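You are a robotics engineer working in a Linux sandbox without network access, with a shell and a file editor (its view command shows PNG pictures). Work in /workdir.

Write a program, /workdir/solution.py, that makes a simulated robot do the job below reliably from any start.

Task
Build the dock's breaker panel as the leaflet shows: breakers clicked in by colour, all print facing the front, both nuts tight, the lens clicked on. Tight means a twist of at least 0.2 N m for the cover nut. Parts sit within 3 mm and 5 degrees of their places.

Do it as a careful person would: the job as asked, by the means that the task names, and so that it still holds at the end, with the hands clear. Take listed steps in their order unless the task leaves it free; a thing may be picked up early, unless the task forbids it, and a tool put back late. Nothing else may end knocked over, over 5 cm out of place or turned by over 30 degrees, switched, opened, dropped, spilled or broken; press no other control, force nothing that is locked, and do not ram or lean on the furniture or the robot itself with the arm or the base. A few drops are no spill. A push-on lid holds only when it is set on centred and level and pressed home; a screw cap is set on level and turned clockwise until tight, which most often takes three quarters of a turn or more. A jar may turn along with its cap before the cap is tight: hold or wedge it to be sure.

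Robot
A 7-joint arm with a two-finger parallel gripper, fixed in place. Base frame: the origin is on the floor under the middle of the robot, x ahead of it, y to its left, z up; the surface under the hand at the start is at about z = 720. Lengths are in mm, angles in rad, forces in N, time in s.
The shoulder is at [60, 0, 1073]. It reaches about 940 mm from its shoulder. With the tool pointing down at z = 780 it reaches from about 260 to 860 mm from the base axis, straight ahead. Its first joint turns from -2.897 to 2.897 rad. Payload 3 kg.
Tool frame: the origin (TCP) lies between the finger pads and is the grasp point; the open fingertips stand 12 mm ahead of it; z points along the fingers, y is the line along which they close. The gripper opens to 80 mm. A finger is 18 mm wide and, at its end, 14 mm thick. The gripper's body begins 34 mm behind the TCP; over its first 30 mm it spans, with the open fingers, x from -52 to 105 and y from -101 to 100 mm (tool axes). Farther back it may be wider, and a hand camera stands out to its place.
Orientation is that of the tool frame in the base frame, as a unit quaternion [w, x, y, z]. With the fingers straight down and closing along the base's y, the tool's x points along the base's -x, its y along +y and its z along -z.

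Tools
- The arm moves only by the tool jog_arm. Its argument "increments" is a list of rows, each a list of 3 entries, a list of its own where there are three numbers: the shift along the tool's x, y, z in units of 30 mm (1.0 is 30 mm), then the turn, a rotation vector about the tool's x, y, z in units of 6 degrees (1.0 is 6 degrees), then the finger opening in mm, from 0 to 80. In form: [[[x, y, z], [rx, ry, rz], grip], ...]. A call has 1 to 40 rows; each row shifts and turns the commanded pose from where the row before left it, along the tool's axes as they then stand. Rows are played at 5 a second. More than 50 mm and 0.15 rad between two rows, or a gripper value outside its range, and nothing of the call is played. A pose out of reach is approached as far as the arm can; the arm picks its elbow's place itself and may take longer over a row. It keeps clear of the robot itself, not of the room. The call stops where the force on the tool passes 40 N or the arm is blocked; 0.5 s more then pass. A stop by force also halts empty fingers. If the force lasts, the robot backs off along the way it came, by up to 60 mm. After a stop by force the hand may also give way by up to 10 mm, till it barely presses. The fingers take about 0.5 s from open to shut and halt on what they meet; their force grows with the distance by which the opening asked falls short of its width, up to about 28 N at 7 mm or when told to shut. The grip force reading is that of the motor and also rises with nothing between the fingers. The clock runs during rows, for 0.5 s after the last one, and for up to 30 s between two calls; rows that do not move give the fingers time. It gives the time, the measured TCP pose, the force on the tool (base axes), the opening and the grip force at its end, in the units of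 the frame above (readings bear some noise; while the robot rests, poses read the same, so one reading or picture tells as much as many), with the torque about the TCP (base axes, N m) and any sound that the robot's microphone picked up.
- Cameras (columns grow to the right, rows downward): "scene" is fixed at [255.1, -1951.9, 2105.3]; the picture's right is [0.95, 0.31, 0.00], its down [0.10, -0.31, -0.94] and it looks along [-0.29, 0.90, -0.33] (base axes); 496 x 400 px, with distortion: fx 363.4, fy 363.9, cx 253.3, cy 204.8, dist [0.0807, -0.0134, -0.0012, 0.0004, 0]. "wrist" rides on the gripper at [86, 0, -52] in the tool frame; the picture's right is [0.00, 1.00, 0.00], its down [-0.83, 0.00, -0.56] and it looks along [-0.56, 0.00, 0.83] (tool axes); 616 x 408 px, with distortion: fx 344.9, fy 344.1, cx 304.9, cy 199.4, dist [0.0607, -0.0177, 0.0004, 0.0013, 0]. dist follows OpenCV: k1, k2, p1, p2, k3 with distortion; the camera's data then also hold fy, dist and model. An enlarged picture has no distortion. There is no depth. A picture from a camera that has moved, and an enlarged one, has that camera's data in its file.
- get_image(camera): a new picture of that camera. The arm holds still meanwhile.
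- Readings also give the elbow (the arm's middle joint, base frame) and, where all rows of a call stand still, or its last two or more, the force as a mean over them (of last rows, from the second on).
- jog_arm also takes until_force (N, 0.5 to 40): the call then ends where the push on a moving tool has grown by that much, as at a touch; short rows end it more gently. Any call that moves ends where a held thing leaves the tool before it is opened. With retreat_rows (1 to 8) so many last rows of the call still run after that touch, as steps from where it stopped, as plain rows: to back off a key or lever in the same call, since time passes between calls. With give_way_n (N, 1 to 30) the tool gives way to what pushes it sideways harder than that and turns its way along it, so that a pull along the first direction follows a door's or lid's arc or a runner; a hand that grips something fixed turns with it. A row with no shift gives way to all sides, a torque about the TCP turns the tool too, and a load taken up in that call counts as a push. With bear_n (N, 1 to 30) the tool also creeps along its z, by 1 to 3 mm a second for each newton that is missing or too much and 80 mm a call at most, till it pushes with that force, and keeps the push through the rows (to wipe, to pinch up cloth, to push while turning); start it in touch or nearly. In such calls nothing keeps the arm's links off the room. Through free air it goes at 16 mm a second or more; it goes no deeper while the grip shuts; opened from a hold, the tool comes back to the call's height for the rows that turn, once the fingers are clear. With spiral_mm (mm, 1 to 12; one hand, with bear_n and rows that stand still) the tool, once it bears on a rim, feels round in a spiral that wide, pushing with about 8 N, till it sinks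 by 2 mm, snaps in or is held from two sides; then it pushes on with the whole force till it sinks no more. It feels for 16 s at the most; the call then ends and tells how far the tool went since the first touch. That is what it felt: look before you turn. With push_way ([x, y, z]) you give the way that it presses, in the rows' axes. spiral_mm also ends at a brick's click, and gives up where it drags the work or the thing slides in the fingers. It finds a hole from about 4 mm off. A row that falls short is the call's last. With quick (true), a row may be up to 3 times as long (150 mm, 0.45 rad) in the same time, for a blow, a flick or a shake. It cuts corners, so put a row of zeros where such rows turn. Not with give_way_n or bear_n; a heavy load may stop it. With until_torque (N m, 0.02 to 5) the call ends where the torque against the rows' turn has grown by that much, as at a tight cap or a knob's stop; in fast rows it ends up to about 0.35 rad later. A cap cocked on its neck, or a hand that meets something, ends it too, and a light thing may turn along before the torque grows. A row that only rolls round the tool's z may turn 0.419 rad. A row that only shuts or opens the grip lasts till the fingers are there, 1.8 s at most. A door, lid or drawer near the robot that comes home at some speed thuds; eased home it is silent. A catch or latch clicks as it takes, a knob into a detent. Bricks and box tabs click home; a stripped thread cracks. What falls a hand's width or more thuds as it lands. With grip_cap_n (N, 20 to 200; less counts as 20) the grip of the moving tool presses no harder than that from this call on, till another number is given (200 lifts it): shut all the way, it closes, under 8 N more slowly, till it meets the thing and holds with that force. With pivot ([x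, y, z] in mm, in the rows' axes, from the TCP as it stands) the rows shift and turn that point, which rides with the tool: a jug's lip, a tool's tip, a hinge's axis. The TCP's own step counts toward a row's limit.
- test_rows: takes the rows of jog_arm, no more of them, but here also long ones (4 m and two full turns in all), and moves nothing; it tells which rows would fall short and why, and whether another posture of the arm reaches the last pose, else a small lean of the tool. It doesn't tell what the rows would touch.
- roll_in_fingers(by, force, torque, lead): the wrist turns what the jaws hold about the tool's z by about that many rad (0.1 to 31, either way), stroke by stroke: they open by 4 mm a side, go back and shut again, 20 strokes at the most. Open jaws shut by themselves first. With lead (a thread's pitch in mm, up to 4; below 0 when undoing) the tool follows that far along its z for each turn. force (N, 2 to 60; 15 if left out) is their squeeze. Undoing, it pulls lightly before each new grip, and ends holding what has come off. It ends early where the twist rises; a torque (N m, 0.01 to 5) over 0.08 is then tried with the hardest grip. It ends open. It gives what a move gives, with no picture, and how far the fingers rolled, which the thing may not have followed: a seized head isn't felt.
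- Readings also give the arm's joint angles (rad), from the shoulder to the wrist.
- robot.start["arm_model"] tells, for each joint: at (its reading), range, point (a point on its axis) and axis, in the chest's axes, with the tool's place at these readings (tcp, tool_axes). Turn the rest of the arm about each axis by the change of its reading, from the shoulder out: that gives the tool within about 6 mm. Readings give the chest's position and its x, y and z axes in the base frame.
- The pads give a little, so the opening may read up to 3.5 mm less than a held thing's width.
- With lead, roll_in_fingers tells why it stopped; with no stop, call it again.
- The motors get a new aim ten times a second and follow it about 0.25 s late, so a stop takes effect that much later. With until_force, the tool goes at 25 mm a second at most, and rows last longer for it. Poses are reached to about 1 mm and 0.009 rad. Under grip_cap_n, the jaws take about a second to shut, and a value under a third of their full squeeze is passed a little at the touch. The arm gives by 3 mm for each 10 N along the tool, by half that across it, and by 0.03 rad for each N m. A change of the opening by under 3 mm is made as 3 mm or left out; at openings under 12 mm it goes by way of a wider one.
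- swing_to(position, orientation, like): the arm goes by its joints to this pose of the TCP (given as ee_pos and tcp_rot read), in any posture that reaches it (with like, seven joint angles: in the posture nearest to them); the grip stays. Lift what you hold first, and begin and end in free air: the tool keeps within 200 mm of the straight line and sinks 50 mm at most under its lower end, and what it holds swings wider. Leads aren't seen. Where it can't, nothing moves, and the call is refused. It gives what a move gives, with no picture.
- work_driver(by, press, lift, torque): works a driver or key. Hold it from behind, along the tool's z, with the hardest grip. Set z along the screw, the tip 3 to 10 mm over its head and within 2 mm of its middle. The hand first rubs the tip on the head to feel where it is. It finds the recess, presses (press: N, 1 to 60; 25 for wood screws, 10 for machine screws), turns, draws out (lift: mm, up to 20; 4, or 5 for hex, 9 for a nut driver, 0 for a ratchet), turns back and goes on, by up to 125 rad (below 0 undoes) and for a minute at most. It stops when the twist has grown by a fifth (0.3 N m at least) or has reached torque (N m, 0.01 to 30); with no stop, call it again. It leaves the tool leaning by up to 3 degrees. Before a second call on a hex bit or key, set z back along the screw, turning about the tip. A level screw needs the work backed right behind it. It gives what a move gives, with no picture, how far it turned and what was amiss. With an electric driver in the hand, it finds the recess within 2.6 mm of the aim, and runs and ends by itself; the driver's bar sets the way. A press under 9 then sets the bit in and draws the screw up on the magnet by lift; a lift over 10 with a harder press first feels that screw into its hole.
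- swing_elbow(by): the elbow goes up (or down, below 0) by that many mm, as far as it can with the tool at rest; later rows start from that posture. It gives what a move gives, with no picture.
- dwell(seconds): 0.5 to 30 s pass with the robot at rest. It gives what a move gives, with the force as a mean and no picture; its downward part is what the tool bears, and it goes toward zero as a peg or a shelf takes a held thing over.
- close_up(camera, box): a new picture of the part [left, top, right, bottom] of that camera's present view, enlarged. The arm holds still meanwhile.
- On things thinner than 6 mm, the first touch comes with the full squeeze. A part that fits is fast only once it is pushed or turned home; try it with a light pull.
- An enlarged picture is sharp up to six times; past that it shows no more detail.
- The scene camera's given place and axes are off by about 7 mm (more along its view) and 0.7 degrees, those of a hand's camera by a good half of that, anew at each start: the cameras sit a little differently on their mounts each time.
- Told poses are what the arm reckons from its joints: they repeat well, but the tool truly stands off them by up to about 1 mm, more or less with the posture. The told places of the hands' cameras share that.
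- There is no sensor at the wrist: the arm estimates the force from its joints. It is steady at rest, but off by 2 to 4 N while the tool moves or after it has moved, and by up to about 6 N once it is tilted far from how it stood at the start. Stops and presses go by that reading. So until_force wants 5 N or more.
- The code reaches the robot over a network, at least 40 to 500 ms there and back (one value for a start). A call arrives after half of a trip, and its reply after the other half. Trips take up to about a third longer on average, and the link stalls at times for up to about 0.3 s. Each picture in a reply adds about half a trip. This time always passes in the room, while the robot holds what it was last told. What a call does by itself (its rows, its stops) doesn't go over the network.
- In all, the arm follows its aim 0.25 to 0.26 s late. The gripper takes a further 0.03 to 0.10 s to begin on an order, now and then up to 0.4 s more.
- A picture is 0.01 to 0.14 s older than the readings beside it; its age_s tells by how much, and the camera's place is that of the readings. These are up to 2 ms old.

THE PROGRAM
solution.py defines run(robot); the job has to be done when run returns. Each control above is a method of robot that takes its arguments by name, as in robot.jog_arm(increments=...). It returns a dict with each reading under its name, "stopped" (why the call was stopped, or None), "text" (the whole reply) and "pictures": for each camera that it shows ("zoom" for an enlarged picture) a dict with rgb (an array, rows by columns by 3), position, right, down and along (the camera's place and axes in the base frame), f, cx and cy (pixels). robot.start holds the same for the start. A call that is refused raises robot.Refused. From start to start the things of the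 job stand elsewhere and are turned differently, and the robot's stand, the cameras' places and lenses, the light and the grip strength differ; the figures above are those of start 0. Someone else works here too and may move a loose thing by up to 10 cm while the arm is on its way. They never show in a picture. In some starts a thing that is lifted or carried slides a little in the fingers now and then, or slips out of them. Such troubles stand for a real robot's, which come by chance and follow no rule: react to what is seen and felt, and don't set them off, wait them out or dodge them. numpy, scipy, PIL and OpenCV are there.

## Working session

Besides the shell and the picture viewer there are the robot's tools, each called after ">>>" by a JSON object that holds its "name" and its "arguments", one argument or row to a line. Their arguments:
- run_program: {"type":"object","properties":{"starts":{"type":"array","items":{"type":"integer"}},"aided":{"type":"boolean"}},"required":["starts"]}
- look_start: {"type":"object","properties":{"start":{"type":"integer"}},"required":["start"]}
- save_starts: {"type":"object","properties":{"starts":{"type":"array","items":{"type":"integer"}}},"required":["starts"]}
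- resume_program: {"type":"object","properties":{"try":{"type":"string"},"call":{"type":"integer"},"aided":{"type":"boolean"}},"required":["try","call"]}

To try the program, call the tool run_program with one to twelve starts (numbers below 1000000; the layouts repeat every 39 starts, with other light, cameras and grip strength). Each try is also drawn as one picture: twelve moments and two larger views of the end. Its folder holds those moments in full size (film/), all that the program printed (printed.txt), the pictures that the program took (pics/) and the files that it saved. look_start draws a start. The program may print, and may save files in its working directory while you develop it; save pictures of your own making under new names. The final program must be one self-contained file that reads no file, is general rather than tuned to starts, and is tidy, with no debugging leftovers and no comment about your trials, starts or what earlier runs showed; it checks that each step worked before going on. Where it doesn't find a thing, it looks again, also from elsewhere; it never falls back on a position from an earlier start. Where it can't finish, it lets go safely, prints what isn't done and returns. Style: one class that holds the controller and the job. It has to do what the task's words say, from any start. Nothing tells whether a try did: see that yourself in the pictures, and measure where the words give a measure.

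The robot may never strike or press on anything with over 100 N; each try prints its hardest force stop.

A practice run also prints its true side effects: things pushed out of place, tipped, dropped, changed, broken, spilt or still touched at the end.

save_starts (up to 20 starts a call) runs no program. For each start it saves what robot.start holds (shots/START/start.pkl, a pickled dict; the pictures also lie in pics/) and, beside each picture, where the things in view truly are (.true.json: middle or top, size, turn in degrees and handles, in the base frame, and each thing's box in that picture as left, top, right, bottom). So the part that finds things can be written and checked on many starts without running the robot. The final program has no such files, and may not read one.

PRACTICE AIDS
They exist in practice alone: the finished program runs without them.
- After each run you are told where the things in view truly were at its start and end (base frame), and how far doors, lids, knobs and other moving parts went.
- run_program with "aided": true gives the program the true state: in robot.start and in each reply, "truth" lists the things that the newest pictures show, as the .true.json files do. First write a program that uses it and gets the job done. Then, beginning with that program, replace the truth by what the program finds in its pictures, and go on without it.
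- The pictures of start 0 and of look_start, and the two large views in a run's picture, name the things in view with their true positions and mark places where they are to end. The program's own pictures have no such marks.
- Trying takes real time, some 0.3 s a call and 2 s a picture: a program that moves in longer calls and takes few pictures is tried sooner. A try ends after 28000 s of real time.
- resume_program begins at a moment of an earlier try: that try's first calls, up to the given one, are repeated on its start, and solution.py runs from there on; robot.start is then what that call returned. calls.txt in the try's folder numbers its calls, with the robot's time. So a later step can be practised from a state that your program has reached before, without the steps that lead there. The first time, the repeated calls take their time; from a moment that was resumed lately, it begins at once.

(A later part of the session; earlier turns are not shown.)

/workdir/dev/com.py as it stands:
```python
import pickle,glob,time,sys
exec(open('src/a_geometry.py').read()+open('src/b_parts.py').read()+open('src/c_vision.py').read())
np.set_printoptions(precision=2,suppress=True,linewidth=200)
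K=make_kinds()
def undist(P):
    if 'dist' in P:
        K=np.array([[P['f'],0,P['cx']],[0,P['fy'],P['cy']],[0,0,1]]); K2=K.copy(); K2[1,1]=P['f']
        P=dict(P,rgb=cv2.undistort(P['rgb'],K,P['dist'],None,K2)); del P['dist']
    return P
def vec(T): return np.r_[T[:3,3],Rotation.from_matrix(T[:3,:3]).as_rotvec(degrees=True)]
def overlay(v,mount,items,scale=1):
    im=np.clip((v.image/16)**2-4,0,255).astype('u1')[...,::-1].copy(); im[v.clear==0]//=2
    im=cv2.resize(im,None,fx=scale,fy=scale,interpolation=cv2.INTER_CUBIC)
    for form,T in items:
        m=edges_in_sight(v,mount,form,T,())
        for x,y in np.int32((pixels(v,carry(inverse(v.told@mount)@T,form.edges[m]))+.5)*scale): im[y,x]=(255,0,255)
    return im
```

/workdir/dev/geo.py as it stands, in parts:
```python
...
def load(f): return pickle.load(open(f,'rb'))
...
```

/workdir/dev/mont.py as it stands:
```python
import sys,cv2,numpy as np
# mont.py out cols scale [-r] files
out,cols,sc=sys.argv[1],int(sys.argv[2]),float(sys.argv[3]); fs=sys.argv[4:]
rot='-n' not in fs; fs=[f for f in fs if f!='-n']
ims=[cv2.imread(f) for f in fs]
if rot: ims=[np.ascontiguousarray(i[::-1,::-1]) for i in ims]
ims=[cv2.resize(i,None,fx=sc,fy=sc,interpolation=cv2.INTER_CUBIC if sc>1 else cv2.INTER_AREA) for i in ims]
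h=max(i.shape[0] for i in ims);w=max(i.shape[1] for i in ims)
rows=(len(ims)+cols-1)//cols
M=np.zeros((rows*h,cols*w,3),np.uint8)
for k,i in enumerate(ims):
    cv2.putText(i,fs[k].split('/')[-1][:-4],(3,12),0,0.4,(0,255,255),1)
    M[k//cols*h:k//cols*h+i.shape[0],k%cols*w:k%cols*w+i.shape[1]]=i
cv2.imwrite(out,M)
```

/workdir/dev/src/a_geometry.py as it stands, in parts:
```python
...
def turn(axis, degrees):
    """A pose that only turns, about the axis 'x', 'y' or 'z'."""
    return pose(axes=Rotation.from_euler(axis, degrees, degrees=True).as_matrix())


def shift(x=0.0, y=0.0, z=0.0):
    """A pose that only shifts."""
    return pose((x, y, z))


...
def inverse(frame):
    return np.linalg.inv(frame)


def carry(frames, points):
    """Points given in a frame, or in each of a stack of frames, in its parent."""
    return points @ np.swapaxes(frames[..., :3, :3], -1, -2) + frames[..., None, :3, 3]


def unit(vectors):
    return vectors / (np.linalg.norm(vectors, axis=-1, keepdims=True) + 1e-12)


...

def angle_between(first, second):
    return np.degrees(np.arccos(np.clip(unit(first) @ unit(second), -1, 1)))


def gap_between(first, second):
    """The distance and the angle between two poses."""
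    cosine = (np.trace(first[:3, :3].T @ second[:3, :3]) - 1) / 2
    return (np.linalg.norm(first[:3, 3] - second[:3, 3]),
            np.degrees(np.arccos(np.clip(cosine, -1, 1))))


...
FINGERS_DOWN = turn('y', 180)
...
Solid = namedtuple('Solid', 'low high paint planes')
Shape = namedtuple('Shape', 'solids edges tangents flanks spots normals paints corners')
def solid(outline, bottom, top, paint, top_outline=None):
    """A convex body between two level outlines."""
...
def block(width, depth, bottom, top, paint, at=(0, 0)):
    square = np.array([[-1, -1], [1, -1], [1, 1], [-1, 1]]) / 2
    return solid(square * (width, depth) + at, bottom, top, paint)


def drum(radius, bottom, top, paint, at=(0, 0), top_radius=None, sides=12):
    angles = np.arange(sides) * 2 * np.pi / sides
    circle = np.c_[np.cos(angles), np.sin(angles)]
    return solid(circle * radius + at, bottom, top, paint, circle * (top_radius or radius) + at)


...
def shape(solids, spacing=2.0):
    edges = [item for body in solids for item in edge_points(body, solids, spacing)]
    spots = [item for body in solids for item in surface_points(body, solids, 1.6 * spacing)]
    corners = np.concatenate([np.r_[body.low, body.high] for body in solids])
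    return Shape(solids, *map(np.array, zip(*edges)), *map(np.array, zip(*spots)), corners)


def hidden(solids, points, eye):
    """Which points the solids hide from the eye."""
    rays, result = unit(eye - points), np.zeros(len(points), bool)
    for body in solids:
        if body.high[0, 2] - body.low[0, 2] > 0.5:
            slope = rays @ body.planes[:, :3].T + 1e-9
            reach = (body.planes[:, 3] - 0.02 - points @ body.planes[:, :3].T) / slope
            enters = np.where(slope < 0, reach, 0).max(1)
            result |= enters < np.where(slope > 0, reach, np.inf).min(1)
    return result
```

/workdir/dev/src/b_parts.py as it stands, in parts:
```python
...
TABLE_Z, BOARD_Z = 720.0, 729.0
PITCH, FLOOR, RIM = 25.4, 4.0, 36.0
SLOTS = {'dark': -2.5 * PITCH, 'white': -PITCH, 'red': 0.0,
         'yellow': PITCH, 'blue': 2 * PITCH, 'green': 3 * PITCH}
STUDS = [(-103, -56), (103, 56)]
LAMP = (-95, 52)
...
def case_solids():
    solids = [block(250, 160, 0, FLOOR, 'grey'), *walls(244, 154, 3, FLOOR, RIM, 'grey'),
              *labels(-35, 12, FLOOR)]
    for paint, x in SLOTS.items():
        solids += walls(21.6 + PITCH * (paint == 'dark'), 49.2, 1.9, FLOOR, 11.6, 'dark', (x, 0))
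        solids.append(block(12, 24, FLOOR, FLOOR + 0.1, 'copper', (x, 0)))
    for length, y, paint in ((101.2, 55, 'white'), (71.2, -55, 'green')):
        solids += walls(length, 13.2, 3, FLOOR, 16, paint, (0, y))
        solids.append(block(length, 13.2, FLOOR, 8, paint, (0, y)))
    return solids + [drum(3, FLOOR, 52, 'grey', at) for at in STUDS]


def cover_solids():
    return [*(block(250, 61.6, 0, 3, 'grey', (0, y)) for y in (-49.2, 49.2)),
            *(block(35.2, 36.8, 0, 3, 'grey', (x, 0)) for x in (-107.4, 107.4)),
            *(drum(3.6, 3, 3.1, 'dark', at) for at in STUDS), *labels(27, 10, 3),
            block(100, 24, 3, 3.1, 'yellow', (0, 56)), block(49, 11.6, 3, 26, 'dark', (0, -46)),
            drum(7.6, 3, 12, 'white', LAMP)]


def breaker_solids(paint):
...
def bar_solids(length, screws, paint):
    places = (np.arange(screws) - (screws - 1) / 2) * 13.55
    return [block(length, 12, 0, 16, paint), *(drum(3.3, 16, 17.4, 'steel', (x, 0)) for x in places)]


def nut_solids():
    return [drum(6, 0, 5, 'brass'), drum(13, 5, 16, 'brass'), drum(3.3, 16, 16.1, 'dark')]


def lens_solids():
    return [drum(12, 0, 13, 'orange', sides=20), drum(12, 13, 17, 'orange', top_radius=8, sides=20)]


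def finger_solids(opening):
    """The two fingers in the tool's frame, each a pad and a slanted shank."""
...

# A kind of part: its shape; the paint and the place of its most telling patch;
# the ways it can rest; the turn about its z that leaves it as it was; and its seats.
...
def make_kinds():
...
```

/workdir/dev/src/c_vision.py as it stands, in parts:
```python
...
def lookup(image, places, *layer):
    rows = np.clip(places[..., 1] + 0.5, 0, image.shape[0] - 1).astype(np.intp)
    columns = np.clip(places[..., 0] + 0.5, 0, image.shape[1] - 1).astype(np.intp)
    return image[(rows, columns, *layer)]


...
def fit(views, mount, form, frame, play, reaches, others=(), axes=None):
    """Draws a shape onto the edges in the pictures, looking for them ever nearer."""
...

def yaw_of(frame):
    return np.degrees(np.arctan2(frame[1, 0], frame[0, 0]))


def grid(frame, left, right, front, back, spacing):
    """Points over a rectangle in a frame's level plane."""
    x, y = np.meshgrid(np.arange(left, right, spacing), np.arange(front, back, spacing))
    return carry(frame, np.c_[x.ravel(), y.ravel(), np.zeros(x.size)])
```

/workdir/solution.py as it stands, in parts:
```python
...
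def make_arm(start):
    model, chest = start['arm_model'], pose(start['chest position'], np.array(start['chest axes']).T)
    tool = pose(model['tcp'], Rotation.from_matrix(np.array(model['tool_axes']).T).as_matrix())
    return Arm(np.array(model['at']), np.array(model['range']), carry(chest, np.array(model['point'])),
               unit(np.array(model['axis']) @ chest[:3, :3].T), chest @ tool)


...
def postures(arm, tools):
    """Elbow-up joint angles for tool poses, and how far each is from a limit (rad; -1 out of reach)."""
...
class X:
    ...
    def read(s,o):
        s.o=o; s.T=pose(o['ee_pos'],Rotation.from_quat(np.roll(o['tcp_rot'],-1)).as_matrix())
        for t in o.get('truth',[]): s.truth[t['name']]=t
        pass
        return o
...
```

```bash
cd /workdir/dev; cp -r src src_old; python - <<'E'
s=open('src/a_geometry.py').read()
s=s.replace("angles = np.arange(sides) * 2 * np.pi / sides","angles = (np.arange(sides) + 0.5) * 2 * np.pi / sides")
s=s.replace('''def gap_between(''','''def yaw_of(frame):
    return np.degrees(np.arctan2(frame[1, 0], frame[0, 0]))


def tilt_of(frames):
    """The angle between a pose's z and the vertical, up or down."""
    return np.degrees(np.arccos(np.minimum(np.abs(frames[..., 2, 2]), 1)))


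def gap_between(''')
s=s.replace('''def angle_between(first, second):
    return np.degrees(np.arccos(np.clip(unit(first) @ unit(second), -1, 1)))


''','')
s=s.replace('''def hidden(''','''def joined(form, other, offset):
    """A shape with another one added to it at an offset."""
    solids = [Solid(body.low + offset, body.high + offset, body.paint,
                    body.planes + np.outer(body.planes[:, :3] @ offset, (0, 0, 0, 1)))
              for body in other.solids]
    moved = other._replace(edges=other.edges + offset, spots=other.spots + offset,
                           corners=other.corners + offset)
    return Shape(form.solids + solids, *map(np.concatenate, zip(form[1:], moved[1:])))


def middle_of(form, frame):
    return carry(frame, (form.corners.min(0) + form.corners.max(0))[None] / 2)[0]


def resting(form, rest):
    """The pose of a shape that lies so on the level z = 0, with its middle over the origin."""
    return shift(*-middle_of(form, rest)[:2], -carry(rest, form.corners)[:, 2].min()) @ rest


def hidden(''')
open('src/a_geometry.py','w').write(s)

s=open('src/b_parts.py').read()
s=s.replace("solids.append(block(length, 13.2, FLOOR, 8, paint, (0, y)))","solids.append(block(length, 13.2, FLOOR, POCKET, paint, (0, y)))")
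s=s.replace("PITCH, FLOOR, RIM = 25.4, 4.0, 36.0","PITCH, FLOOR, POCKET, RIM = 25.4, 4.4, 10.8, 36.0")
s=s.replace("return [drum(12, 0, 13, 'orange', sides=20), drum(12, 13, 17, 'orange', top_radius=8, sides=20)]","return [drum(12, 0, 13, 'orange', sides=24), drum(12, 13, 17, 'orange', top_radius=8, sides=24)]")
s=s[:s.index("# A kind of part")]
s+='''def hand_solids():
    """The gripper's body, its camera and the wrist, in the tool's frame."""
    front, back = block(40, 202, -50, -34, 'white'), block(62, 204, -100, -50, 'white')
    return [solid(back.low[:, :2], -50, -34, 'white', front.low[:, :2]), back,
            block(24, 80, -85, -45, 'white', (-41, 0)), block(76, 32, -85, -66, 'white', (68, 0)),
            solid(block(32, 32, 0, 1, 'white', (90, 0)).low[:, :2], -66, -49, 'white',
                  block(4, 32, 0, 1, 'white', (94, 0)).low[:, :2]),
            drum(48, -220, -100, 'white')]


# Grasps are poses of the tool in a part's frame; seating marks those that can put it in place.
Grasps = namedtuple('Grasps', 'poses widths costs seating')


def pinches(axes, width, centres, cost=0.0, seating=False):
    """Grasps that close along the y of some axes, with the pads on or just short of a centre."""
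    angles = range(-30, 31, 5) if seating else range(0, 360, 5)
    ways = np.array([axes @ FINGERS_DOWN @ turn('y', angle) @ turn('z', flip)
                     for angle in angles for flip in (0, 180)])
    return [(way, width, cost + 0.1 * back + 0.3 * rank, seating)
            for rank, centre in enumerate(centres) for back in (3, 5, 8)
            for way in shift(*centre) @ ways @ shift(z=-back)]


ALONG_X, ALONG_Y, ALONG_Z = turn('z', 90), np.eye(4), turn('x', 90)


def breaker_grasps(width):
    on_ends = [(x, 0, z) for x in (0, -5, 5) for z in (19, 25)]
    return (pinches(ALONG_Y, 33.4, [(0, 0, 39.5)], seating=True) + pinches(ALONG_Y, 53.6, on_ends)
            + pinches(ALONG_X, width, [(0, 0, 22), (0, -14, 19), (0, 14, 19)], 1)
            + pinches(ALONG_Z, 41, [(0, -11, 20.5)], 2))


def bar_grasps(length):
    along = [(x * length, 0, 8) for x in (0, -0.4, 0.4)]
    return (pinches(ALONG_Y, 12, [(0, 0, 17)], seating=True) + pinches(ALONG_Y, 12, along, 1)
            + pinches(ALONG_Z, 16, along, 1)
            + pinches(ALONG_X, length, [(0, 0, 14)], 1, seating=True) * (length < 75)
            + pinches(ALONG_X, length, [(0, 0, 8)], 1) * (length < 75))


def round_grasps(width):
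    return [grasp for yaw in range(0, 180, 30)
            for grasp in pinches(turn('z', yaw), width, [(0, 0, 12)], seating=True)
            + pinches(turn('z', yaw), width, [(0, 0, 9)], 1)]


# A part has a shape; the paint and the place of its most telling patch; the turn about its z
# that leaves it as it was; the ways it can rest, each with the number of quarter turns that it
# takes to stand it up; its grasps; its seat in the case; and the heights over the seat at which
# it meets what guides it, and at which it stops when it has gone in.
Part = namedtuple('Part', 'shape paint patch period rests grasps seat entry stop')
UPRIGHT, ON_SIDE, ON_END, UPSIDE_DOWN = np.eye(4), turn('y', 90), turn('x', 90), turn('x', 180)


def make_part(solids, paint, patch, period, rests, grasps, seat, entry, stop):
    spacing = 4 if len(solids) > 12 else 2
    return Part(shape(solids, spacing), paint, patch, period, [(UPRIGHT, 0), *rests],
                Grasps(*map(np.array, zip(*grasps))) if grasps else None, shift(*seat), entry, stop)


def make_parts():
    """The case and its parts, in the leaflet's order."""
    parts = {'case': make_part(case_solids(), 'green', (0, -55, 12), 360, [], [], (0, 0, 0), 0, 0)}
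    for paint, x in SLOTS.items():
        name = {'dark': 'main breaker', 'white': 'surge module'}.get(paint, paint + ' breaker')
        parts[name] = make_part(
            breaker_solids(paint), paint, (0, 0, 28), 360, [(ON_SIDE, 1), (ON_END, 1), (UPSIDE_DOWN, 2)],
            breaker_grasps(23.7 + PITCH * (paint == 'dark')), (x, 0, FLOOR), 7.2, 1.3)
    for name, length, screws, paint, y, rests in (
            ('ground bar', 70, 5, 'brass', -55, [(ON_END, 1), (UPSIDE_DOWN, 2)]),
            ('neutral bar', 100, 7, 'steel', 55, [(ON_SIDE, 1), (ON_END, 2), (UPSIDE_DOWN, 2)])):
        parts[name] = make_part(bar_solids(length, screws, paint), paint, (0, 0, 10), 180, rests,
                                bar_grasps(length), (0, y, POCKET), 5.2, 0.5)
    parts['cover'] = make_part(cover_solids(), 'yellow', (0, 56, 3), 360, [],
                               pinches(ALONG_Y, 11.6, [(0, -46, 15)], seating=True), (0, 0, RIM), 17, 0.5)
    rests = [(ON_END, 1), (UPSIDE_DOWN, 2)]
    for name, stud in zip(('front nut', 'back nut'), STUDS):
        parts[name] = make_part(nut_solids(), 'brass', (0, 0, 12), 30, rests, round_grasps(25),
                                (*stud, RIM + 3), 14, 6.5)
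    parts['lens'] = make_part(lens_solids(), 'orange', (0, 0, 10), 30, rests, round_grasps(23.5),
                              (*LAMP, RIM + 3), 10, 1.0)
    return parts
'''
open('src/b_parts.py','w').write(s)
E
cat > src/e_plan.py <<'E'


# --------------------------------------------------------------- planning

BOARD = (-390, 410, -112, 172)
REACH = np.array([640, 420])
SPOTS = [(x, y) for y in (-175, -200) for x in range(-240, 241, 80)]

# A map holds the height of whatever stands at each millimetre of the board's frame, in layers
# that leave ever more room round things.
Map = namedtuple('Map', 'frame layers')
MARGINS = SNUG, FAIR, ROOMY, WIDE = 0, 2, 5, 15


def make_map(board, things):
    """The map of the table, the board, the leaflet behind it and things (shape, pose) on them."""
    x, y = np.meshgrid(*(np.arange(-far, far + 1, dtype=np.float32) for far in REACH))
    heights = np.where((x > BOARD[0]) & (x < BOARD[1]) & (y > BOARD[2]) & (y < BOARD[3]),
                       np.float32(BOARD_Z), np.float32(TABLE_Z))
    heights += (x < 70) * np.clip(1.5 * (y - 188), 0, 280) + 150 * (np.abs(x) > 540)
    for form, frame in things:
        for body in form.solids:
            corners = carry(frame, np.r_[body.low, body.high])
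            cells = carry(inverse(board), corners)[:, :2] + REACH
            low = np.clip(np.int32(cells.min(0)) - 1, 0, 2 * REACH)
            window = heights[low[1]:int(cells[:, 1].max()) + 2, low[0]:int(cells[:, 0].max()) + 2]
            if window.size:
                outline = cv2.convexHull(np.int32(np.round(cells - low)))
                np.maximum(window, cv2.fillConvexPoly(np.zeros_like(window), outline, corners[:, 2].max()),
                           out=window)
    return Map(board, {margin: cv2.dilate(heights, np.ones((2 * margin + 1,) * 2, np.uint8))
                       for margin in MARGINS})


def height_at(chart, points, margin=SNUG):
    local = inverse(chart.frame)
    return lookup(chart.layers[margin], points[..., :2] @ local[:2, :2].T + local[:2, 3] + REACH)


def outline_points(solids, spacing):
    form = shape(solids, spacing)
    return np.float32(np.r_[form.edges, form.spots, form.corners])


FINGER_POINTS = outline_points(finger_solids(0.01), 3.5)
HAND_POINTS = outline_points(hand_solids(), 7)


def hand_points(opening):
    spread = np.outer(np.sign(FINGER_POINTS[:, 1]), (0, opening / 2, 0))
    return np.float32(np.r_[FINGER_POINTS + spread, HAND_POINTS])


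def headroom(chart, frames, points, margin):
    """For each pose: how far the points that ride with it stay above the map."""
    placed = carry(np.float32(frames), np.float32(points))
    return (placed[..., 2] - height_at(chart, placed, margin)).min(-1, initial=1e3)


def opening_for(width):
    return np.minimum(width + 13, 80)


def grasp_costs(chart, arm, tools, widths):
    """What speaks against the open hand at each of these poses; infinite where it can't be."""
    costs = np.where((tools[:, 2, 2] < -0.5) & (np.abs(tools[:, 2, 1]) < 0.4), tilt_of(tools) / 15, np.inf)
    for width in np.unique(widths):
        some, points = np.isfinite(costs) & (widths == width), hand_points(opening_for(width))
        fair, roomy = (headroom(chart, tools[some], points, margin) for margin in (FAIR, ROOMY))
        costs[some] += np.where(fair > 1.5, 0.5 * np.maximum(3 - fair, 0) + 1.0 * (roomy < 1.5), np.inf)
    some = np.isfinite(costs)
    costs[some] += reach_costs(arm, tools[some]) + reach_costs(arm, shift(z=100) @ tools[some])
    return costs


def reach_costs(arm, tools):
    if not len(tools):
        return np.zeros(0)
    room = postures(arm, tools)[1]
    return np.where(room > 0.08, 4 * np.maximum(0.35 - room, 0), np.inf)


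def seat_costs(chart, arm, tools, widths):
    """What speaks against the shut hand at each of these poses in the case."""
    room = np.array([headroom(chart, tool, hand_points(width), SNUG) for tool, width in zip(tools, widths)])
    return np.where(room > 0.5, reach_costs(arm, tools) + reach_costs(arm, shift(z=80) @ tools), np.inf)


def alike(part):
    """The turns that leave a part as it was."""
    return np.array([turn('z', yaw) for yaw in range(0, 360, part.period)])


def seats_of(part, case):
    return case @ part.seat @ alike(part)[::3 if part.period < 90 else 1]


def turns_to_stand(part, frame):
    twins = frame @ np.r_[alike(part), [turn('z', 180)]]
    return max(part.rests, key=lambda item: (twins[:, 2, :3] @ item[0][2, :3]).max())[1]


# A move takes a part with a grasp of some width to a pose: its seat, or a spot on the table.
Move = namedtuple('Move', 'grasp width goal seating')


def plan(arm, board, things, case, part, frame):
    """The next move that brings a part nearer to its seat, or None."""
    chart, bare = make_map(board, [*things, (part.shape, frame)]), make_map(board, things)
    grasps = part.grasps
    costs = grasps.costs + grasp_costs(chart, arm, frame @ grasps.poses, grasps.widths)
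    moves = []
    usable = np.flatnonzero(np.isfinite(costs) & grasps.seating)
    for seat in seats_of(part, case) if len(usable) else []:
        totals = costs[usable] + seat_costs(bare, arm, seat @ grasps.poses[usable], grasps.widths[usable])
        best = usable[totals.argmin()]
        moves.append((totals.min(), Move(grasps.poses[best], grasps.widths[best], seat, True)))
    total, move = min(moves, key=lambda item: item[0], default=(np.inf, None))
    if np.isfinite(total):
        return move
    here = carry(inverse(board), middle_of(part.shape, frame)[None])[0, :2]
    most = turns_to_stand(part, frame) - (np.linalg.norm(np.array(SPOTS) - here, axis=1).min() < 6)
    for turns in range(most + 1):
        rests = [rest @ flip for rest, count in part.rests if count == turns
                 for flip in (np.eye(4), turn('z', 180))[:1 + (turns == 1)]]
        for move in set_downs(arm, bare, part, rests, grasps._replace(costs=costs))[:8]:
            if plan(arm, board, things, case, part, move.goal):
                return move
    return None


def set_downs(arm, chart, part, rests, grasps):
    """Moves that put a part on a free spot of the table in one of the given ways, the best first."""
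    spots = np.array([chart.frame @ shift(*spot, TABLE_Z - BOARD_Z) @ turn('z', yaw)
                      for spot in SPOTS for yaw in range(0, 360, 30)])
    usable, found = np.flatnonzero(np.isfinite(grasps.costs)), []
    for rest in rests:
        lying = resting(part.shape, rest)
        free = spots[headroom(chart, spots @ lying, part.shape.edges, WIDE) > -1]
        alone = make_map(chart.frame, [(part.shape, spots[0] @ shift(y=-150) @ lying)])
        tools = spots[0] @ shift(y=-150) @ lying @ grasps.poses[usable]
        costs = grasps.costs[usable] + hand_costs(alone, tools, grasps.widths[usable])
        for k in np.argsort(costs)[:6]:
            if np.isfinite(costs[k]) and len(free):
                grasp, width = grasps.poses[usable[k]], grasps.widths[usable[k]]
                totals = costs[k] + grasp_costs(chart, arm, free @ lying @ grasp, np.full(len(free), width))
                found += [(total, Move(grasp, width, spot @ lying, False))
                          for total, spot in zip(totals, free) if np.isfinite(total)]
    moves = []
    for _, move in sorted(found, key=lambda item: item[0]):
        if all(gap_between(move.goal, other.goal)[1] > 10 for other in moves):
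            moves.append(move)
    return moves
E
python - <<'E'
s=open('/workdir/dev/src/e_plan.py').read()
a=s.index("def grasp_costs"); b=s.index("def reach_costs")
s=s[:a]+'''def hand_costs(chart, tools, widths):
    """What speaks against the open hand at each of these poses; infinite where it doesn't fit."""
    costs = np.where((tools[:, 2, 2] < -0.5) & (np.abs(tools[:, 2, 1]) < 0.4), tilt_of(tools) / 15, np.inf)
    for width in np.unique(widths):
        some, points = np.isfinite(costs) & (widths == width), hand_points(opening_for(width))
        fair, roomy = (headroom(chart, tools[some], points, margin) for margin in (FAIR, ROOMY))
        costs[some] += np.where(fair > 1.5, 0.5 * np.maximum(3 - fair, 0) + 1.0 * (roomy < 1.5), np.inf)
    return costs


def grasp_costs(chart, arm, tools, widths):
    costs = hand_costs(chart, tools, widths)
    some = np.isfinite(costs)
    costs[some] += reach_costs(arm, tools[some]) + reach_costs(arm, shift(z=100) @ tools[some])
    return costs


'''+s[b:]
open('/workdir/dev/src/e_plan.py','w').write(s)
s=open('/workdir/dev/src/c_vision.py').read()
s=s.replace('''def yaw_of(frame):
    return np.degrees(np.arctan2(frame[1, 0], frame[0, 0]))


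''','')
open('/workdir/dev/src/c_vision.py','w').write(s)
s=open('/workdir/dev/com.py').read()
s=s.replace("exec(open('src/a_geometry.py').read()+open('src/b_parts.py').read()+open('src/c_vision.py').read())","exec(compile(''.join(open(f).read() for f in sorted(glob.glob('/workdir/dev/src/*.py'))),'/workdir/solution.py','exec'))").replace("make_kinds()","make_parts()")
open('/workdir/dev/com.py','w').write(s)
E
cat ../tab2.py | head -20
cat > t_plan.py <<'E'
exec(open('com.py').read())
import json
NM={'panel cover':'cover','lamp lens':'lens','double breaker':'main breaker'}
NOM={'front nut':(280,-68),'back nut':(350,-68),'lens':(210,-68),'neutral bar':(-315,100)}
rng=np.random.default_rng(0)
for s in range(int(sys.argv[1]),int(sys.argv[2])):
    t0=time.time()
    st=pickle.load(open(f'../shots/{s}/start.pkl','rb')); arm=make_arm(st)
    L={(t['name'],tuple(t['centre'])):t for f in glob.glob(f'../shots/{s}/**/*.true.json',recursive=True) for t in (lambda j:j if isinstance(j,list) else j.get('things',j.get('truth')))(json.load(open(f)))}.values()
    c=[t for t in L if t['name']=='panel cover'][0]; F=shift(*c['centre'][:2],729)@turn('z',c['yaw'])@shift(-280,-60)
    P={}
    for t in L:
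        n=NM.get(t['name'],t['name'])
        if n=='cover nut': n='back nut' if 'front nut' in P else 'front nut'
        if n not in K: continue
        R=turn('z',t['yaw'])@turn('y',t['tilt']*rng.choice([-1,1]))
        T=shift(*t['centre'])@R; T=shift(*(t['centre']-middle_of(K[n].shape,T)))@T
        if t['tilt'] in(0,90): T[2,3]+=t['foot_top_z'][0]-carry(T,K[n].shape.corners)[:,2].min()
        P[n]=T
    for n in NOM:
        if n not in P: P[n]=F@shift(*NOM[n])
    P['case']=F; out=[]
    for n in list(K)[1:]:
        for k in range(5):
            things=[(K[m].shape,P[m]) for m in P if m!=n]
            mv=plan(arm,F,things,F,K[n],P[n])
            if mv is None: out.append(n+' FAIL'); P[n]=F@K[n].seat; break
            a,b=P[n]@mv.grasp,mv.goal@mv.grasp
            if not mv.seating: out.append(f"{n[:3]}:w{mv.width:.0f} {tilt_of(a):.0f}{'^v'[int(a[2,0]<0)]}>{tilt_of(b):.0f}{'^v'[int(b[2,0]<0)]}")
            elif tilt_of(a)>1 or mv.width>60: out.append(f"{n[:3]}:S w{mv.width:.0f} {tilt_of(a):.0f}")
            P[n]=mv.goal
            if mv.seating: break
    print(s,', '.join(out),round(time.time()-t0,1),flush=True)
E
OMP_NUM_THREADS=1 python t_plan.py 0 6
```

```text
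import json,pickle,sys,numpy as np
# board-frame table.  u = along the board (yaw direction), v = 90deg ccw
for s in range(39):
    d=pickle.load(open(f'shots/{s}/start.pkl','rb'))
    seen={}
    for c in ['scene','wrist']:
        for t in json.load(open(f'shots/{s}/pics/000_{c}.true.json'))['things']:
            seen[(t['name'],tuple(t['centre']))]=t
    by={}
    for k,t in seen.items(): by.setdefault(k[0],[]).append(t)
    ref=None
    for n,off in (('dock panel case',(0,0)),('dock panel parts board',(10,30)),('panel cover',(280,60))):
        if n in by:
            t=by[n][0]; a=np.radians(t['yaw']); R=np.array([[np.cos(a),-np.sin(a)],[np.sin(a),np.cos(a)]])
            ref=np.array(t['centre'][:2])-R@np.array(off); yaw=t['yaw']; break
    print('==',s,'ee',d['ee_pos'],'case',None if ref is None else ref.round(),yaw if ref is not None else None, 'scene',d['pictures']['scene']['position'])
    if ref is None:
        for k in sorted(seen): t=seen[k]; print('   abs',t['name'],t['centre'],t['yaw'],t['tilt'])
        continue
    out=[]
0 sur:w54 0v>0v, sur:w54 50^>40v, neu:S w12 10 8.0
1 sur:w54 55^>35v, sur:S w33 10, cov:S w12 15 5.6
2 sur:w54 50^>40v, red:w54 30v>60^, gre:w54 10^>10^, gre:w54 30v>60^, gro:S w12 20, neu:w12 15v>15v, neu:S w12 5 9.5
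3 sur:w54 0^>0^, sur:w54 50^>40v, yel:w54 0v>0v, yel:w54 50^>40v, gro:S w12 5 8.8
4 sur:w54 57^>40v, sur:S w33 10, blu:w54 35v>55^, blu:S w33 15 5.9
5 gro:S w70 5 4.7
```

```bash
cd /workdir/dev; python - <<'E'
s=open('src/e_plan.py').read()
s=s.replace('''    usable, found = np.flatnonzero(np.isfinite(grasps.costs)), []
    for rest in rests:
        lying = resting(part.shape, rest)
        free = spots[headroom(chart, spots @ lying, part.shape.edges, WIDE) > -1]
        alone = make_map(chart.frame, [(part.shape, spots[0] @ shift(y=-150) @ lying)])
        tools = spots[0] @ shift(y=-150) @ lying @ grasps.poses[usable]
        costs = grasps.costs[usable] + hand_costs(alone, tools, grasps.widths[usable])
        for k in np.argsort(costs)[:6]:
            if np.isfinite(costs[k]) and len(free):
                grasp, width = grasps.poses[usable[k]], grasps.widths[usable[k]]
                totals = costs[k] + grasp_costs(chart, arm, free @ lying @ grasp, np.full(len(free), width))
                found += [(total, Move(grasp, width, spot @ lying, False))
                          for total, spot in zip(totals, free) if np.isfinite(total)]
''','''    spot_costs = 3 * np.minimum(*(reach_costs(arm, spots @ shift(z=30) @ FINGERS_DOWN @ turn('z', flip))
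                                  for flip in (0, 180)))
    usable, found = np.flatnonzero(np.isfinite(grasps.costs)), []
    for rest in rests:
        goals = spots @ resting(part.shape, rest)
        free = headroom(chart, goals, part.shape.edges, WIDE) > -1
        alone = chart.frame @ shift(0, -320, TABLE_Z - BOARD_Z) @ resting(part.shape, rest)
        costs = grasps.costs[usable] + hand_costs(make_map(chart.frame, [(part.shape, alone)]),
                                                  alone @ grasps.poses[usable], grasps.widths[usable])
        for k in np.argsort(costs)[:min(6, np.isfinite(costs).sum())]:
            grasp, width = grasps.poses[usable[k]], grasps.widths[usable[k]]
            totals = costs[k] + spot_costs[free] + grasp_costs(chart, arm, goals[free] @ grasp,
                                                               np.full(free.sum(), width))
            found += [(total, Move(grasp, width, goal, False))
                      for total, goal in zip(totals, goals[free]) if np.isfinite(total)]
''')
s=s.replace("REACH = np.array([640, 420])","REACH = np.array([640, 480])")
s=s.replace("return np.where(room > 0.5, reach_costs(arm, tools) + reach_costs(arm, shift(z=80) @ tools), np.inf)","""costs = tilt_of(tools) / 10 + reach_costs(arm, tools) + reach_costs(arm, shift(z=80) @ tools)
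    return np.where(room > 0.5, costs, np.inf)""")
s=s.replace("np.where(room > 0.08, 4 * np.maximum(0.35 - room, 0), np.inf)","np.where(room > 0.08, 5 * np.maximum(0.3 - room, 0), np.inf)")
open('src/e_plan.py','w').write(s)
E
export OMP_NUM_THREADS=1; python t_plan.py 0 20 > /tmp/a.txt & python t_plan.py 20 39 > /tmp/b.txt; wait; cat /tmp/a.txt /tmp/b.txt
```

```text
0 sur:w54 0v>0v, sur:w54 50^>40v, neu:S w12 5 8.1
1 sur:w54 55^>35v, cov:S w12 10 6.0
2 sur:w54 50^>40v, red:w54 30v>60^, gre:w54 10^>10^, gre:w54 35v>55^, gro:S w12 20, neu:w12 15v>15v 10.7
3 sur:w54 0^>0^, sur:w54 50^>40v, yel:w54 0v>0v, yel:w54 50^>40v 9.5
4 sur:w54 57^>40v, blu:w54 35v>55^ 5.7
5 gro:S w70 5 5.0
6 surge module FAIL 4.8
7 sur:w54 10v>10v, sur:w54 35v>55^, gro:S w70 0 7.2
8 sur:w54 0^>0^, sur:w54 50^>40v 7.0
9 sur:w54 10^>10^, sur:w54 30v>60^, yel:w54 0^>0^, yel:w54 50^>40v 9.3
10 sur:w41 0v>0v, sur:w54 55^>35v 7.2
11 sur:w54 0^>0^, sur:w54 50^>40v, red:w54 0^>0^, red:w54 55^>35v 10.0
12 sur:w54 0^>0^, sur:w54 55^>35v, blu:w54 35v>55^, neu:S w12 5 9.2
13 sur:w54 0^>0^, sur:w54 35v>55^, blu:w54 60^>30v, gro:S w70 10, neu:S w12 15 8.0
14 sur:w54 0v>0v, sur:w54 35v>55^, blu:w54 0v>0v, blu:w54 50^>40v, gro:S w70 0 9.6
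15 sur:w54 2^>5v, sur:w54 35v>55^, yel:w54 0^>0^, yel:w54 35v>55^, blu:w54 0v>0v, blu:w54 35v>55^, gro:S w12 15, neutral bar FAIL, cov:S w12 10 12.5
16 sur:w54 3^>10^, sur:w54 55^>35v, yel:w54 20v>20v, yel:w54 30v>60^ 8.6
17 sur:w54 9^>0^, sur:w54 50^>40v, red breaker FAIL, gro:S w70 5 7.2
18 sur:w54 10^>10^, sur:w54 30v>60^, yel:w54 35v>55^, green breaker FAIL, gro:S w70 0 7.9
19 sur:w54 35v>55^, gro:S w12 5, neu:S w12 10 6.2
20 sur:w54 5^>5^, sur:w54 30v>60^, gro:S w12 5 6.7
21 sur:w54 5^>5^, sur:w54 55^>35v, yel:w54 30v>60^, neutral bar FAIL 7.5
22 sur:w54 54^>20v, gro:S w70 0, neutral bar FAIL 6.1
23 sur:w54 0^>0^, sur:w54 55^>35v, yel:w54 55^>35v, blu:w54 30v>60^, gro:S w12 10, neu:w12 15v>15v 10.8
24 yel:w54 0^>0^, yel:w54 50^>40v, gro:S w70 5, neu:S w12 30 6.8
25 sur:w54 0v>0v, sur:w54 55^>35v, gro:S w70 0 7.1
26 blu:w54 35v>55^, neu:S w12 5 5.9
27 sur:w54 5^>5^, sur:w54 30v>60^, blu:w54 0^>0^, blu:w54 55^>35v 9.7
28  4.2
29 sur:w54 0^>0^, sur:w54 55^>35v, red:w54 0v>0v, red:w54 50^>40v, blu:w54 0v>0v, blu:w54 50^>40v, gro:S w12 5, neutral bar FAIL 15.0
30 blu:w54 0v>0v, blu:w54 35v>55^, gre:w54 50^>40v, gro:S w12 10, neu:S w12 20, cov:S w12 10 8.7
31 surge module FAIL, gro:S w12 20, fro:S w25 5 4.8
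32 sur:w54 30v>60^, red:w54 50^>40v, blu:w54 50^>40v, gro:S w70 0 6.9
33 sur:w54 0^>0^, sur:w54 55^>35v, gro:S w70 5, neu:S w12 25 8.6
34 sur:w54 10v>10v, sur:w54 35v>55^, yel:w54 0^>0^, yel:w54 55^>35v, blu:w54 50^>40v, gre:w54 50^>40v 13.6
35  4.3
36 sur:w54 20v>60^, gro:S w70 0 5.3
37 sur:w54 60^>30v 5.4
38 sur:w54 30v>60^, red:w54 35v>55^, yel:w54 50^>40v, gro:S w70 0 7.0
```

```bash
cd /workdir/dev; python - <<'E'
s=open('t_plan.py').read()
s=s.replace("for s in range(int(sys.argv[1]),int(sys.argv[2])):","for s in eval(sys.argv[1]):")
s=s.replace("out.append(n+' FAIL');","""out.append(n+' FAIL %d r%.0f'%(k,np.hypot(P[n][0,3]-60,P[n][1,3]))); H=make_map(F,[(K[m].shape,P[m]) for m in P]).layers[0]; im=cv2.applyColorMap(np.uint8(np.clip((H-720)*4,0,255)),cv2.COLORMAP_JET); b=np.int32(carry(inverse(F),np.array([[60,0,0],middle_of(K[n].shape,P[n])]))[:,:2]+REACH); cv2.line(im,tuple(b[0]),tuple(b[1]),(255,255,255),1); cv2.imwrite(f'/tmp/f_{s}_{n[:3]}.png',im[720:250:-1,200:620]);""")
open('t_plan.py','w').write(s)
E
rm -f /tmp/f_*; export OMP_NUM_THREADS=1; python t_plan.py "[6,31,17,18]" > /tmp/a.txt & python t_plan.py "[15,21,22,29]" > /tmp/b.txt; wait; cat /tmp/a.txt /tmp/b.txt; python mont.py /tmp/m.png 4 0.8 -n /tmp/f_*
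```

```text
6 surge module FAIL 0 r391 4.6
31 surge module FAIL 0 r466, gro:S w12 20, fro:S w25 5 4.7
17 sur:w54 59^>40v, red breaker FAIL 0 r550, gro:S w70 5 5.2
18 sur:w54 10^>10^, sur:w54 30v>60^, yel:w54 0^>0^, yel:w54 50^>40v, green breaker FAIL 0 r583, gro:S w70 0 9.9
15 sur:w54 2^>5v, sur:w54 35v>55^, yel:w54 0^>0^, yel:w54 35v>55^, blu:w54 40v>50^, gro:S w12 15, neutral bar FAIL 0 r802, cov:S w12 10 11.1
21 sur:w54 5^>5^, sur:w54 55^>35v, yel:w54 30v>60^, neutral bar FAIL 0 r801 8.5
22 sur:w54 54^>20v, gro:S w70 0, neutral bar FAIL 0 r803 6.4
29 sur:w54 0^>0^, sur:w54 50^>40v, red:w54 0v>0v, red:w54 50^>40v, blu:w54 0v>0v, blu:w54 50^>40v, gro:S w12 5, neutral bar FAIL 0 r863 14.5
```

View /tmp/m.png

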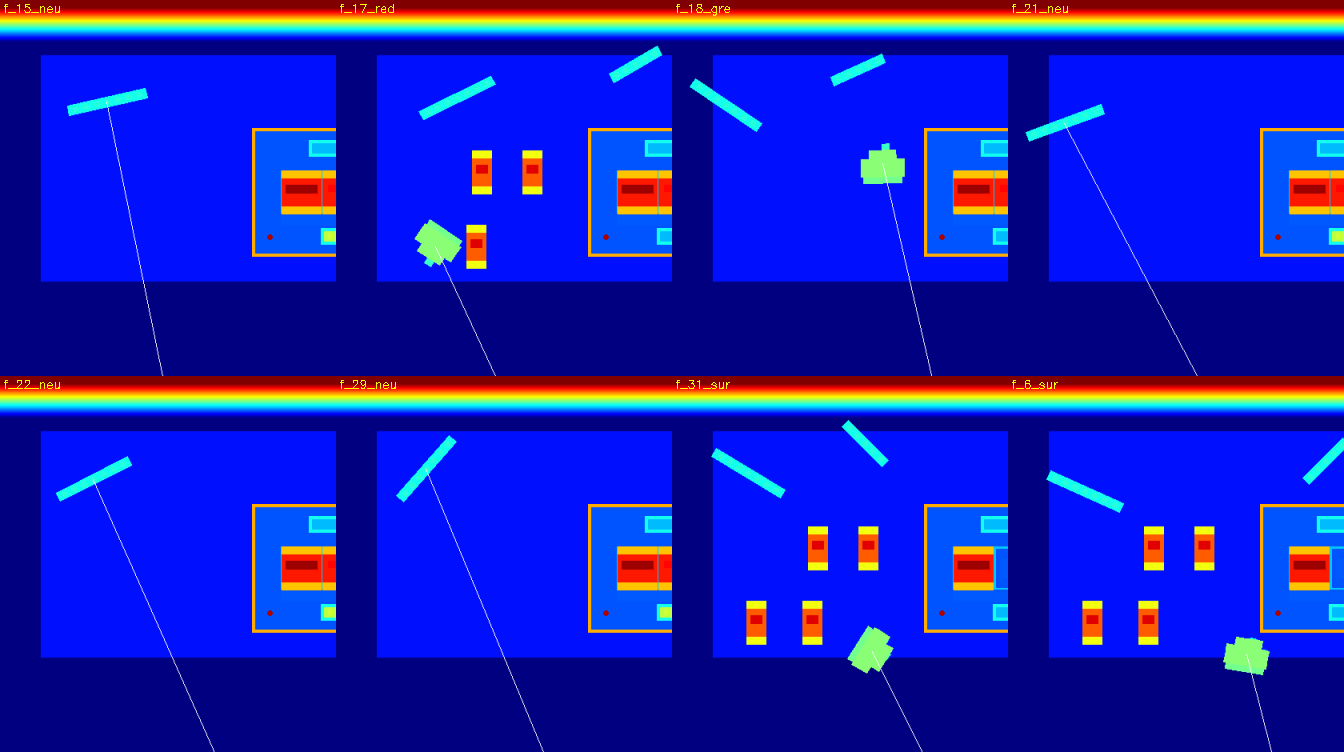

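```bash
cd /workdir/dev; python - <<'E'
s=open('t_plan.py').read()
s=s.replace("if mv is None: out","if mv is None: pickle.dump(dict(P=P,n=n,F=F,s=s),open(f'/tmp/p_{s}_{n[:3]}.pkl','wb')); out")
open('t_plan.py','w').write(s)
E
export OMP_NUM_THREADS=1; python t_plan.py "[6,31]" > /tmp/a.txt & python t_plan.py "[17,18]" > /tmp/b.txt; wait
cat > t_dbg.py <<'E'
exec(open('com.py').read())
for f in sorted(glob.glob('/tmp/p_*.pkl')):
    d=pickle.load(open(f,'rb')); P,n,F=d['P'],d['n'],d['F']; arm=make_arm(pickle.load(open(f"../shots/{d['s']}/start.pkl",'rb')))
    part=K[n]; things=[(K[m].shape,P[m]) for m in P if m!=n]; chart=make_map(F,things+[(part.shape,P[n])]); g=part.grasps
    h=hand_costs(chart,P[n]@g.poses,g.widths); c=grasp_costs(chart,arm,P[n]@g.poses,g.widths)
    print(f,np.isfinite(h).sum(),np.isfinite(c).sum(),sorted({(w,round(t)) for w,t in zip(g.widths[np.isfinite(c)].tolist(),tilt_of(P[n]@g.poses)[np.isfinite(c)].tolist())}))
    for rests in ([UPRIGHT],[ON_SIDE,ON_SIDE@turn('z',180),ON_END,ON_END@turn('z',180)]):
        mv=set_downs(arm,make_map(F,things),part,rests,g._replace(costs=g.costs+c))
        print('  ',[(carry(inverse(F),middle_of(part.shape,m.goal)[None])[0,:2].round().tolist(),m.goal[2,:3].round().tolist(),plan(arm,F,things,F,part,m.goal) is not None) for m in mv[:14]])
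E
python t_dbg.py
```

```text
/tmp/p_17_red.pkl 0 0 []
   []
   []
/tmp/p_18_gre.pkl 0 0 []
   []
   []
/tmp/p_31_sur.pkl 231 87 [(41.0, 5), (41.0, 10), (41.0, 15), (41.0, 20), (41.0, 25), (41.0, 30), (41.0, 35), (41.0, 40), (41.0, 45), (41.0, 50), (41.0, 55), (53.6, 0), (53.6, 5), (53.6, 10), (53.6, 15), (53.6, 20), (53.6, 25), (53.6, 30)]
   []
   []
/tmp/p_6_sur.pkl 311 129 [(41.0, 5), (41.0, 10), (41.0, 15), (41.0, 20), (41.0, 25), (41.0, 30), (41.0, 35), (41.0, 40), (53.6, 5), (53.6, 10), (53.6, 15), (53.6, 20), (53.6, 25), (53.6, 30), (53.6, 35), (53.6, 40), (53.6, 45), (53.6, 50), (53.6, 55)]
   []
   []
```

```bash
cd /workdir/dev; python - <<'E'
s=open('src/b_parts.py').read()
a=s.index("# Grasps are poses"); b=s.index("# A part has a shape")
s=s[:a]+'''# Grasps give the tool's pose in a part's frame as it picks the part and as it then holds it,
# which differ where the pads come at a slant. seating marks those that can put it in place.
Grasps = namedtuple('Grasps', 'picks holds widths costs seating')


def pinches(axes, width, centres, cost=0.0, seating=False, slant=0):
    """Grasps that close along the y of some axes, with the fingertips a little past a centre."""
    angles = range(-30, 31, 5) if seating or slant else range(0, 360, 5)
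    ways = np.array([axes @ FINGERS_DOWN @ turn('y', angle) @ turn('z', flip)
                     for angle in angles for flip in (0, 180)])
    return [(pick, hold, width, cost + 0.15 * back + 0.2 * rank, seating)
            for rank, centre in enumerate(centres) for back in ((3, 5, 7) if seating else (3, 6, 9, 12))
            for pick, hold in zip(shift(*centre) @ ways @ turn('x', slant) @ shift(z=-back),
                                  shift(*centre) @ ways @ shift(z=-back))]


ALONG_X, ALONG_Y, ALONG_Z = turn('z', 90), np.eye(4), turn('x', 90)


def breaker_grasps(width):
    return (pinches(ALONG_Y, 33.4, [(0, 0, 39.5)], seating=True)
            + pinches(ALONG_Y, 53.6, [(x, 0, z) for x in (0, -5, 5) for z in (19, 24)])
            + pinches(ALONG_X, width, [(0, 0, 22), (0, -14, 19), (0, 14, 19)], 1)
            + pinches(ALONG_Z, 41, [(0, -14, 20.5)], 2)
            + pinches(ALONG_Z, 30.1, [(0, -29, 15), (0, 29, 15)], 4))


def bar_grasps(length):
    along = [(x * length, 0, 8) for x in (0, -0.4, 0.4)]
    grasps = (pinches(ALONG_Y, 12, [(0, 0, 17)], seating=True)
              + pinches(ALONG_Y, 12, along, 1) + pinches(ALONG_Z, 16, along, 1))
    for slant in (-15, -8, 8, 15):
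        grasps += pinches(ALONG_Y, 12, along, abs(slant) / 4, slant=slant)
    if length < 75:
        grasps += pinches(ALONG_X, length, [(0, 0, 15)], 2, seating=True)
        grasps += pinches(ALONG_X, length, [(0, 0, 8)], 1)
    return grasps


def round_grasps(width):
    return [grasp for yaw in range(0, 180, 30)
            for grasp in pinches(turn('z', yaw), width, [(0, 0, 13)], seating=True)
            + pinches(turn('z', yaw), width, [(0, 0, 9)], 1)]


'''+s[b:]
open('src/b_parts.py','w').write(s)
s=open('src/e_plan.py').read()
s=s.replace("range(-240, 241, 80)","range(-400, 401, 80)").replace("width + 13","width + 11")
s=s.replace("namedtuple('Move', 'grasp width goal seating')","namedtuple('Move', 'pick hold width goal seating')")
s=s.replace("frame @ grasps.poses, grasps.widths)","frame @ grasps.picks, grasps.widths)")
s=s.replace("seat @ grasps.poses[usable]","seat @ grasps.holds[usable]")
s=s.replace("Move(grasps.poses[best], grasps.widths[best], seat, True)","Move(*(field[best] for field in grasps[:3]), seat, True)")
s=s.replace("alone @ grasps.poses[usable]","alone @ grasps.holds[usable]")
s=s.replace("grasp, width = grasps.poses[usable[k]], grasps.widths[usable[k]]","pick, hold, width = (field[usable[k]] for field in grasps[:3])")
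s=s.replace("goals[free] @ grasp,","goals[free] @ hold,").replace("Move(grasp, width, goal, False)","Move(pick, hold, width, goal, False)")
open('src/e_plan.py','w').write(s)
s=open('t_plan.py').read()
s=s.replace("P[n]@mv.grasp,mv.goal@mv.grasp","P[n]@mv.pick,mv.goal@mv.hold")
open('t_plan.py','w').write(s)
E
rm /tmp/p_* /tmp/f_*; export OMP_NUM_THREADS=1; python t_plan.py "range(20)" > /tmp/a.txt & python t_plan.py "range(20,39)" > /tmp/b.txt; wait; cat /tmp/a.txt /tmp/b.txt
```

```text
0 sur:w54 0v>0v, sur:w54 30v>60^, neu:S w12 5 9.4
1 sur:w54 55^>35v, cov:S w12 10 7.7
2 sur:w54 55^>35v, red:w54 30v>60^, gre:w54 0^>0^, gre:w54 55^>35v, gro:S w12 20, neu:w12 8^>0^ 15.5
3 sur:w54 0^>0^, sur:w54 50^>40v, yel:w54 0v>0v, yel:w54 50^>40v 12.8
4 sur:w54 57^>40v, blu:w54 35v>55^ 8.0
5 gro:S w70 0 6.8
6 sur:w54 60^>30v 6.8
7 sur:w54 5v>5v, sur:w54 30v>60^, gro:S w70 0 9.0
8 sur:w54 0^>0^, sur:w54 50^>40v 9.2
9 sur:w54 10^>10^, sur:w54 30v>60^, yel:w54 30v>60^ 9.8
10 sur:w41 0v>0v, sur:w54 30v>60^ 8.8
11 sur:w54 0^>0^, sur:w54 50^>40v, red:w54 0^>0^, red:w54 50^>40v 12.9
12 sur:w54 0^>0^, sur:w54 30v>60^, blu:w54 35v>55^, neu:S w12 5 10.8
13 sur:w54 0^>0^, sur:w54 30v>60^, blu:w54 60^>30v, gro:S w70 10, neu:S w12 15 9.9
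14 sur:w54 5^>5^, sur:w54 35v>55^, blu:w54 30v>60^, gro:S w70 0 10.6
15 sur:w54 23v>60^, yel:w54 0^>0^, yel:w54 35v>55^, blu:w54 0v>0v, blu:w54 35v>55^, gro:S w12 15, neu:w12 8^>0^, cov:S w12 10 16.1
16 sur:w54 3v>10v, sur:w54 55^>35v, yel:w54 0v>0v, yel:w54 55^>35v 13.0
17 sur:w54 9^>0^, sur:w54 30v>60^, red:w41 0^>0^, red:w54 30v>60^, gro:S w70 5 12.4
18 sur:w54 30v>60^, yel:w54 35v>55^, gre:w54 0^>0^, gre:w54 30v>60^, gro:S w70 0 12.0
19 sur:w54 35v>55^, gro:S w12 5, neu:S w12 10 8.9
20 sur:w54 5^>5^, sur:w54 30v>60^ 8.5
21 sur:w54 0^>0^, sur:w54 30v>60^, yel:w54 30v>60^, neu:w12 8v>0v 11.7
22 sur:w54 54^>20v, gro:S w70 0, neu:w12 8v>0v 9.2
23 sur:w54 30v>60^, yel:w54 55^>35v, blu:w54 35v>55^, gro:S w12 10, neu:w12 8^>0^ 11.3
24 yel:w54 0^>0^, yel:w54 30v>60^, gro:S w12 10, neu:S w12 25 9.2
25 sur:w54 0v>0v, sur:w54 35v>55^, gro:S w70 0, bac:S w25 5 9.4
26 blu:w54 35v>55^, neu:S w12 5 7.5
27 sur:w54 0v>0v, sur:w54 50^>40v, blu:w54 30v>60^ 10.2
28  5.2
29 sur:w54 0^>0^, sur:w54 35v>55^, red:w54 0^>0^, red:w54 30v>60^, blu:w54 0v>0v, blu:w54 50^>40v, gro:S w12 5, neutral bar FAIL 0 r863 20.3
30 blu:w54 0^>0^, blu:w54 35v>55^, gre:w54 55^>35v, gro:S w12 10, neu:S w12 20, cov:S w12 10 12.7
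31 sur:w54 5^>5^, sur:w54 30v>60^, gro:w12 0v>0v, fro:S w25 5 9.9
32 sur:w54 30v>60^, red:w54 55^>35v, blu:w54 50^>40v, gro:S w70 0 9.5
33 sur:w54 30v>60^, gro:S w70 5, neu:S w12 25 7.6
34 sur:w54 0^>0^, sur:w54 35v>55^, yel:w54 0v>0v, yel:w54 35v>55^, blu:w54 50^>40v, gre:w54 55^>35v 17.8
35 gro:S w12 5 5.8
36 sur:w54 20v>60^, gro:S w70 0 7.1
37 sur:w54 60^>30v 7.0
38 sur:w54 30v>60^, red:w54 35v>55^, yel:w54 55^>35v, gro:S w70 0, bac:S w25 5 9.3
```

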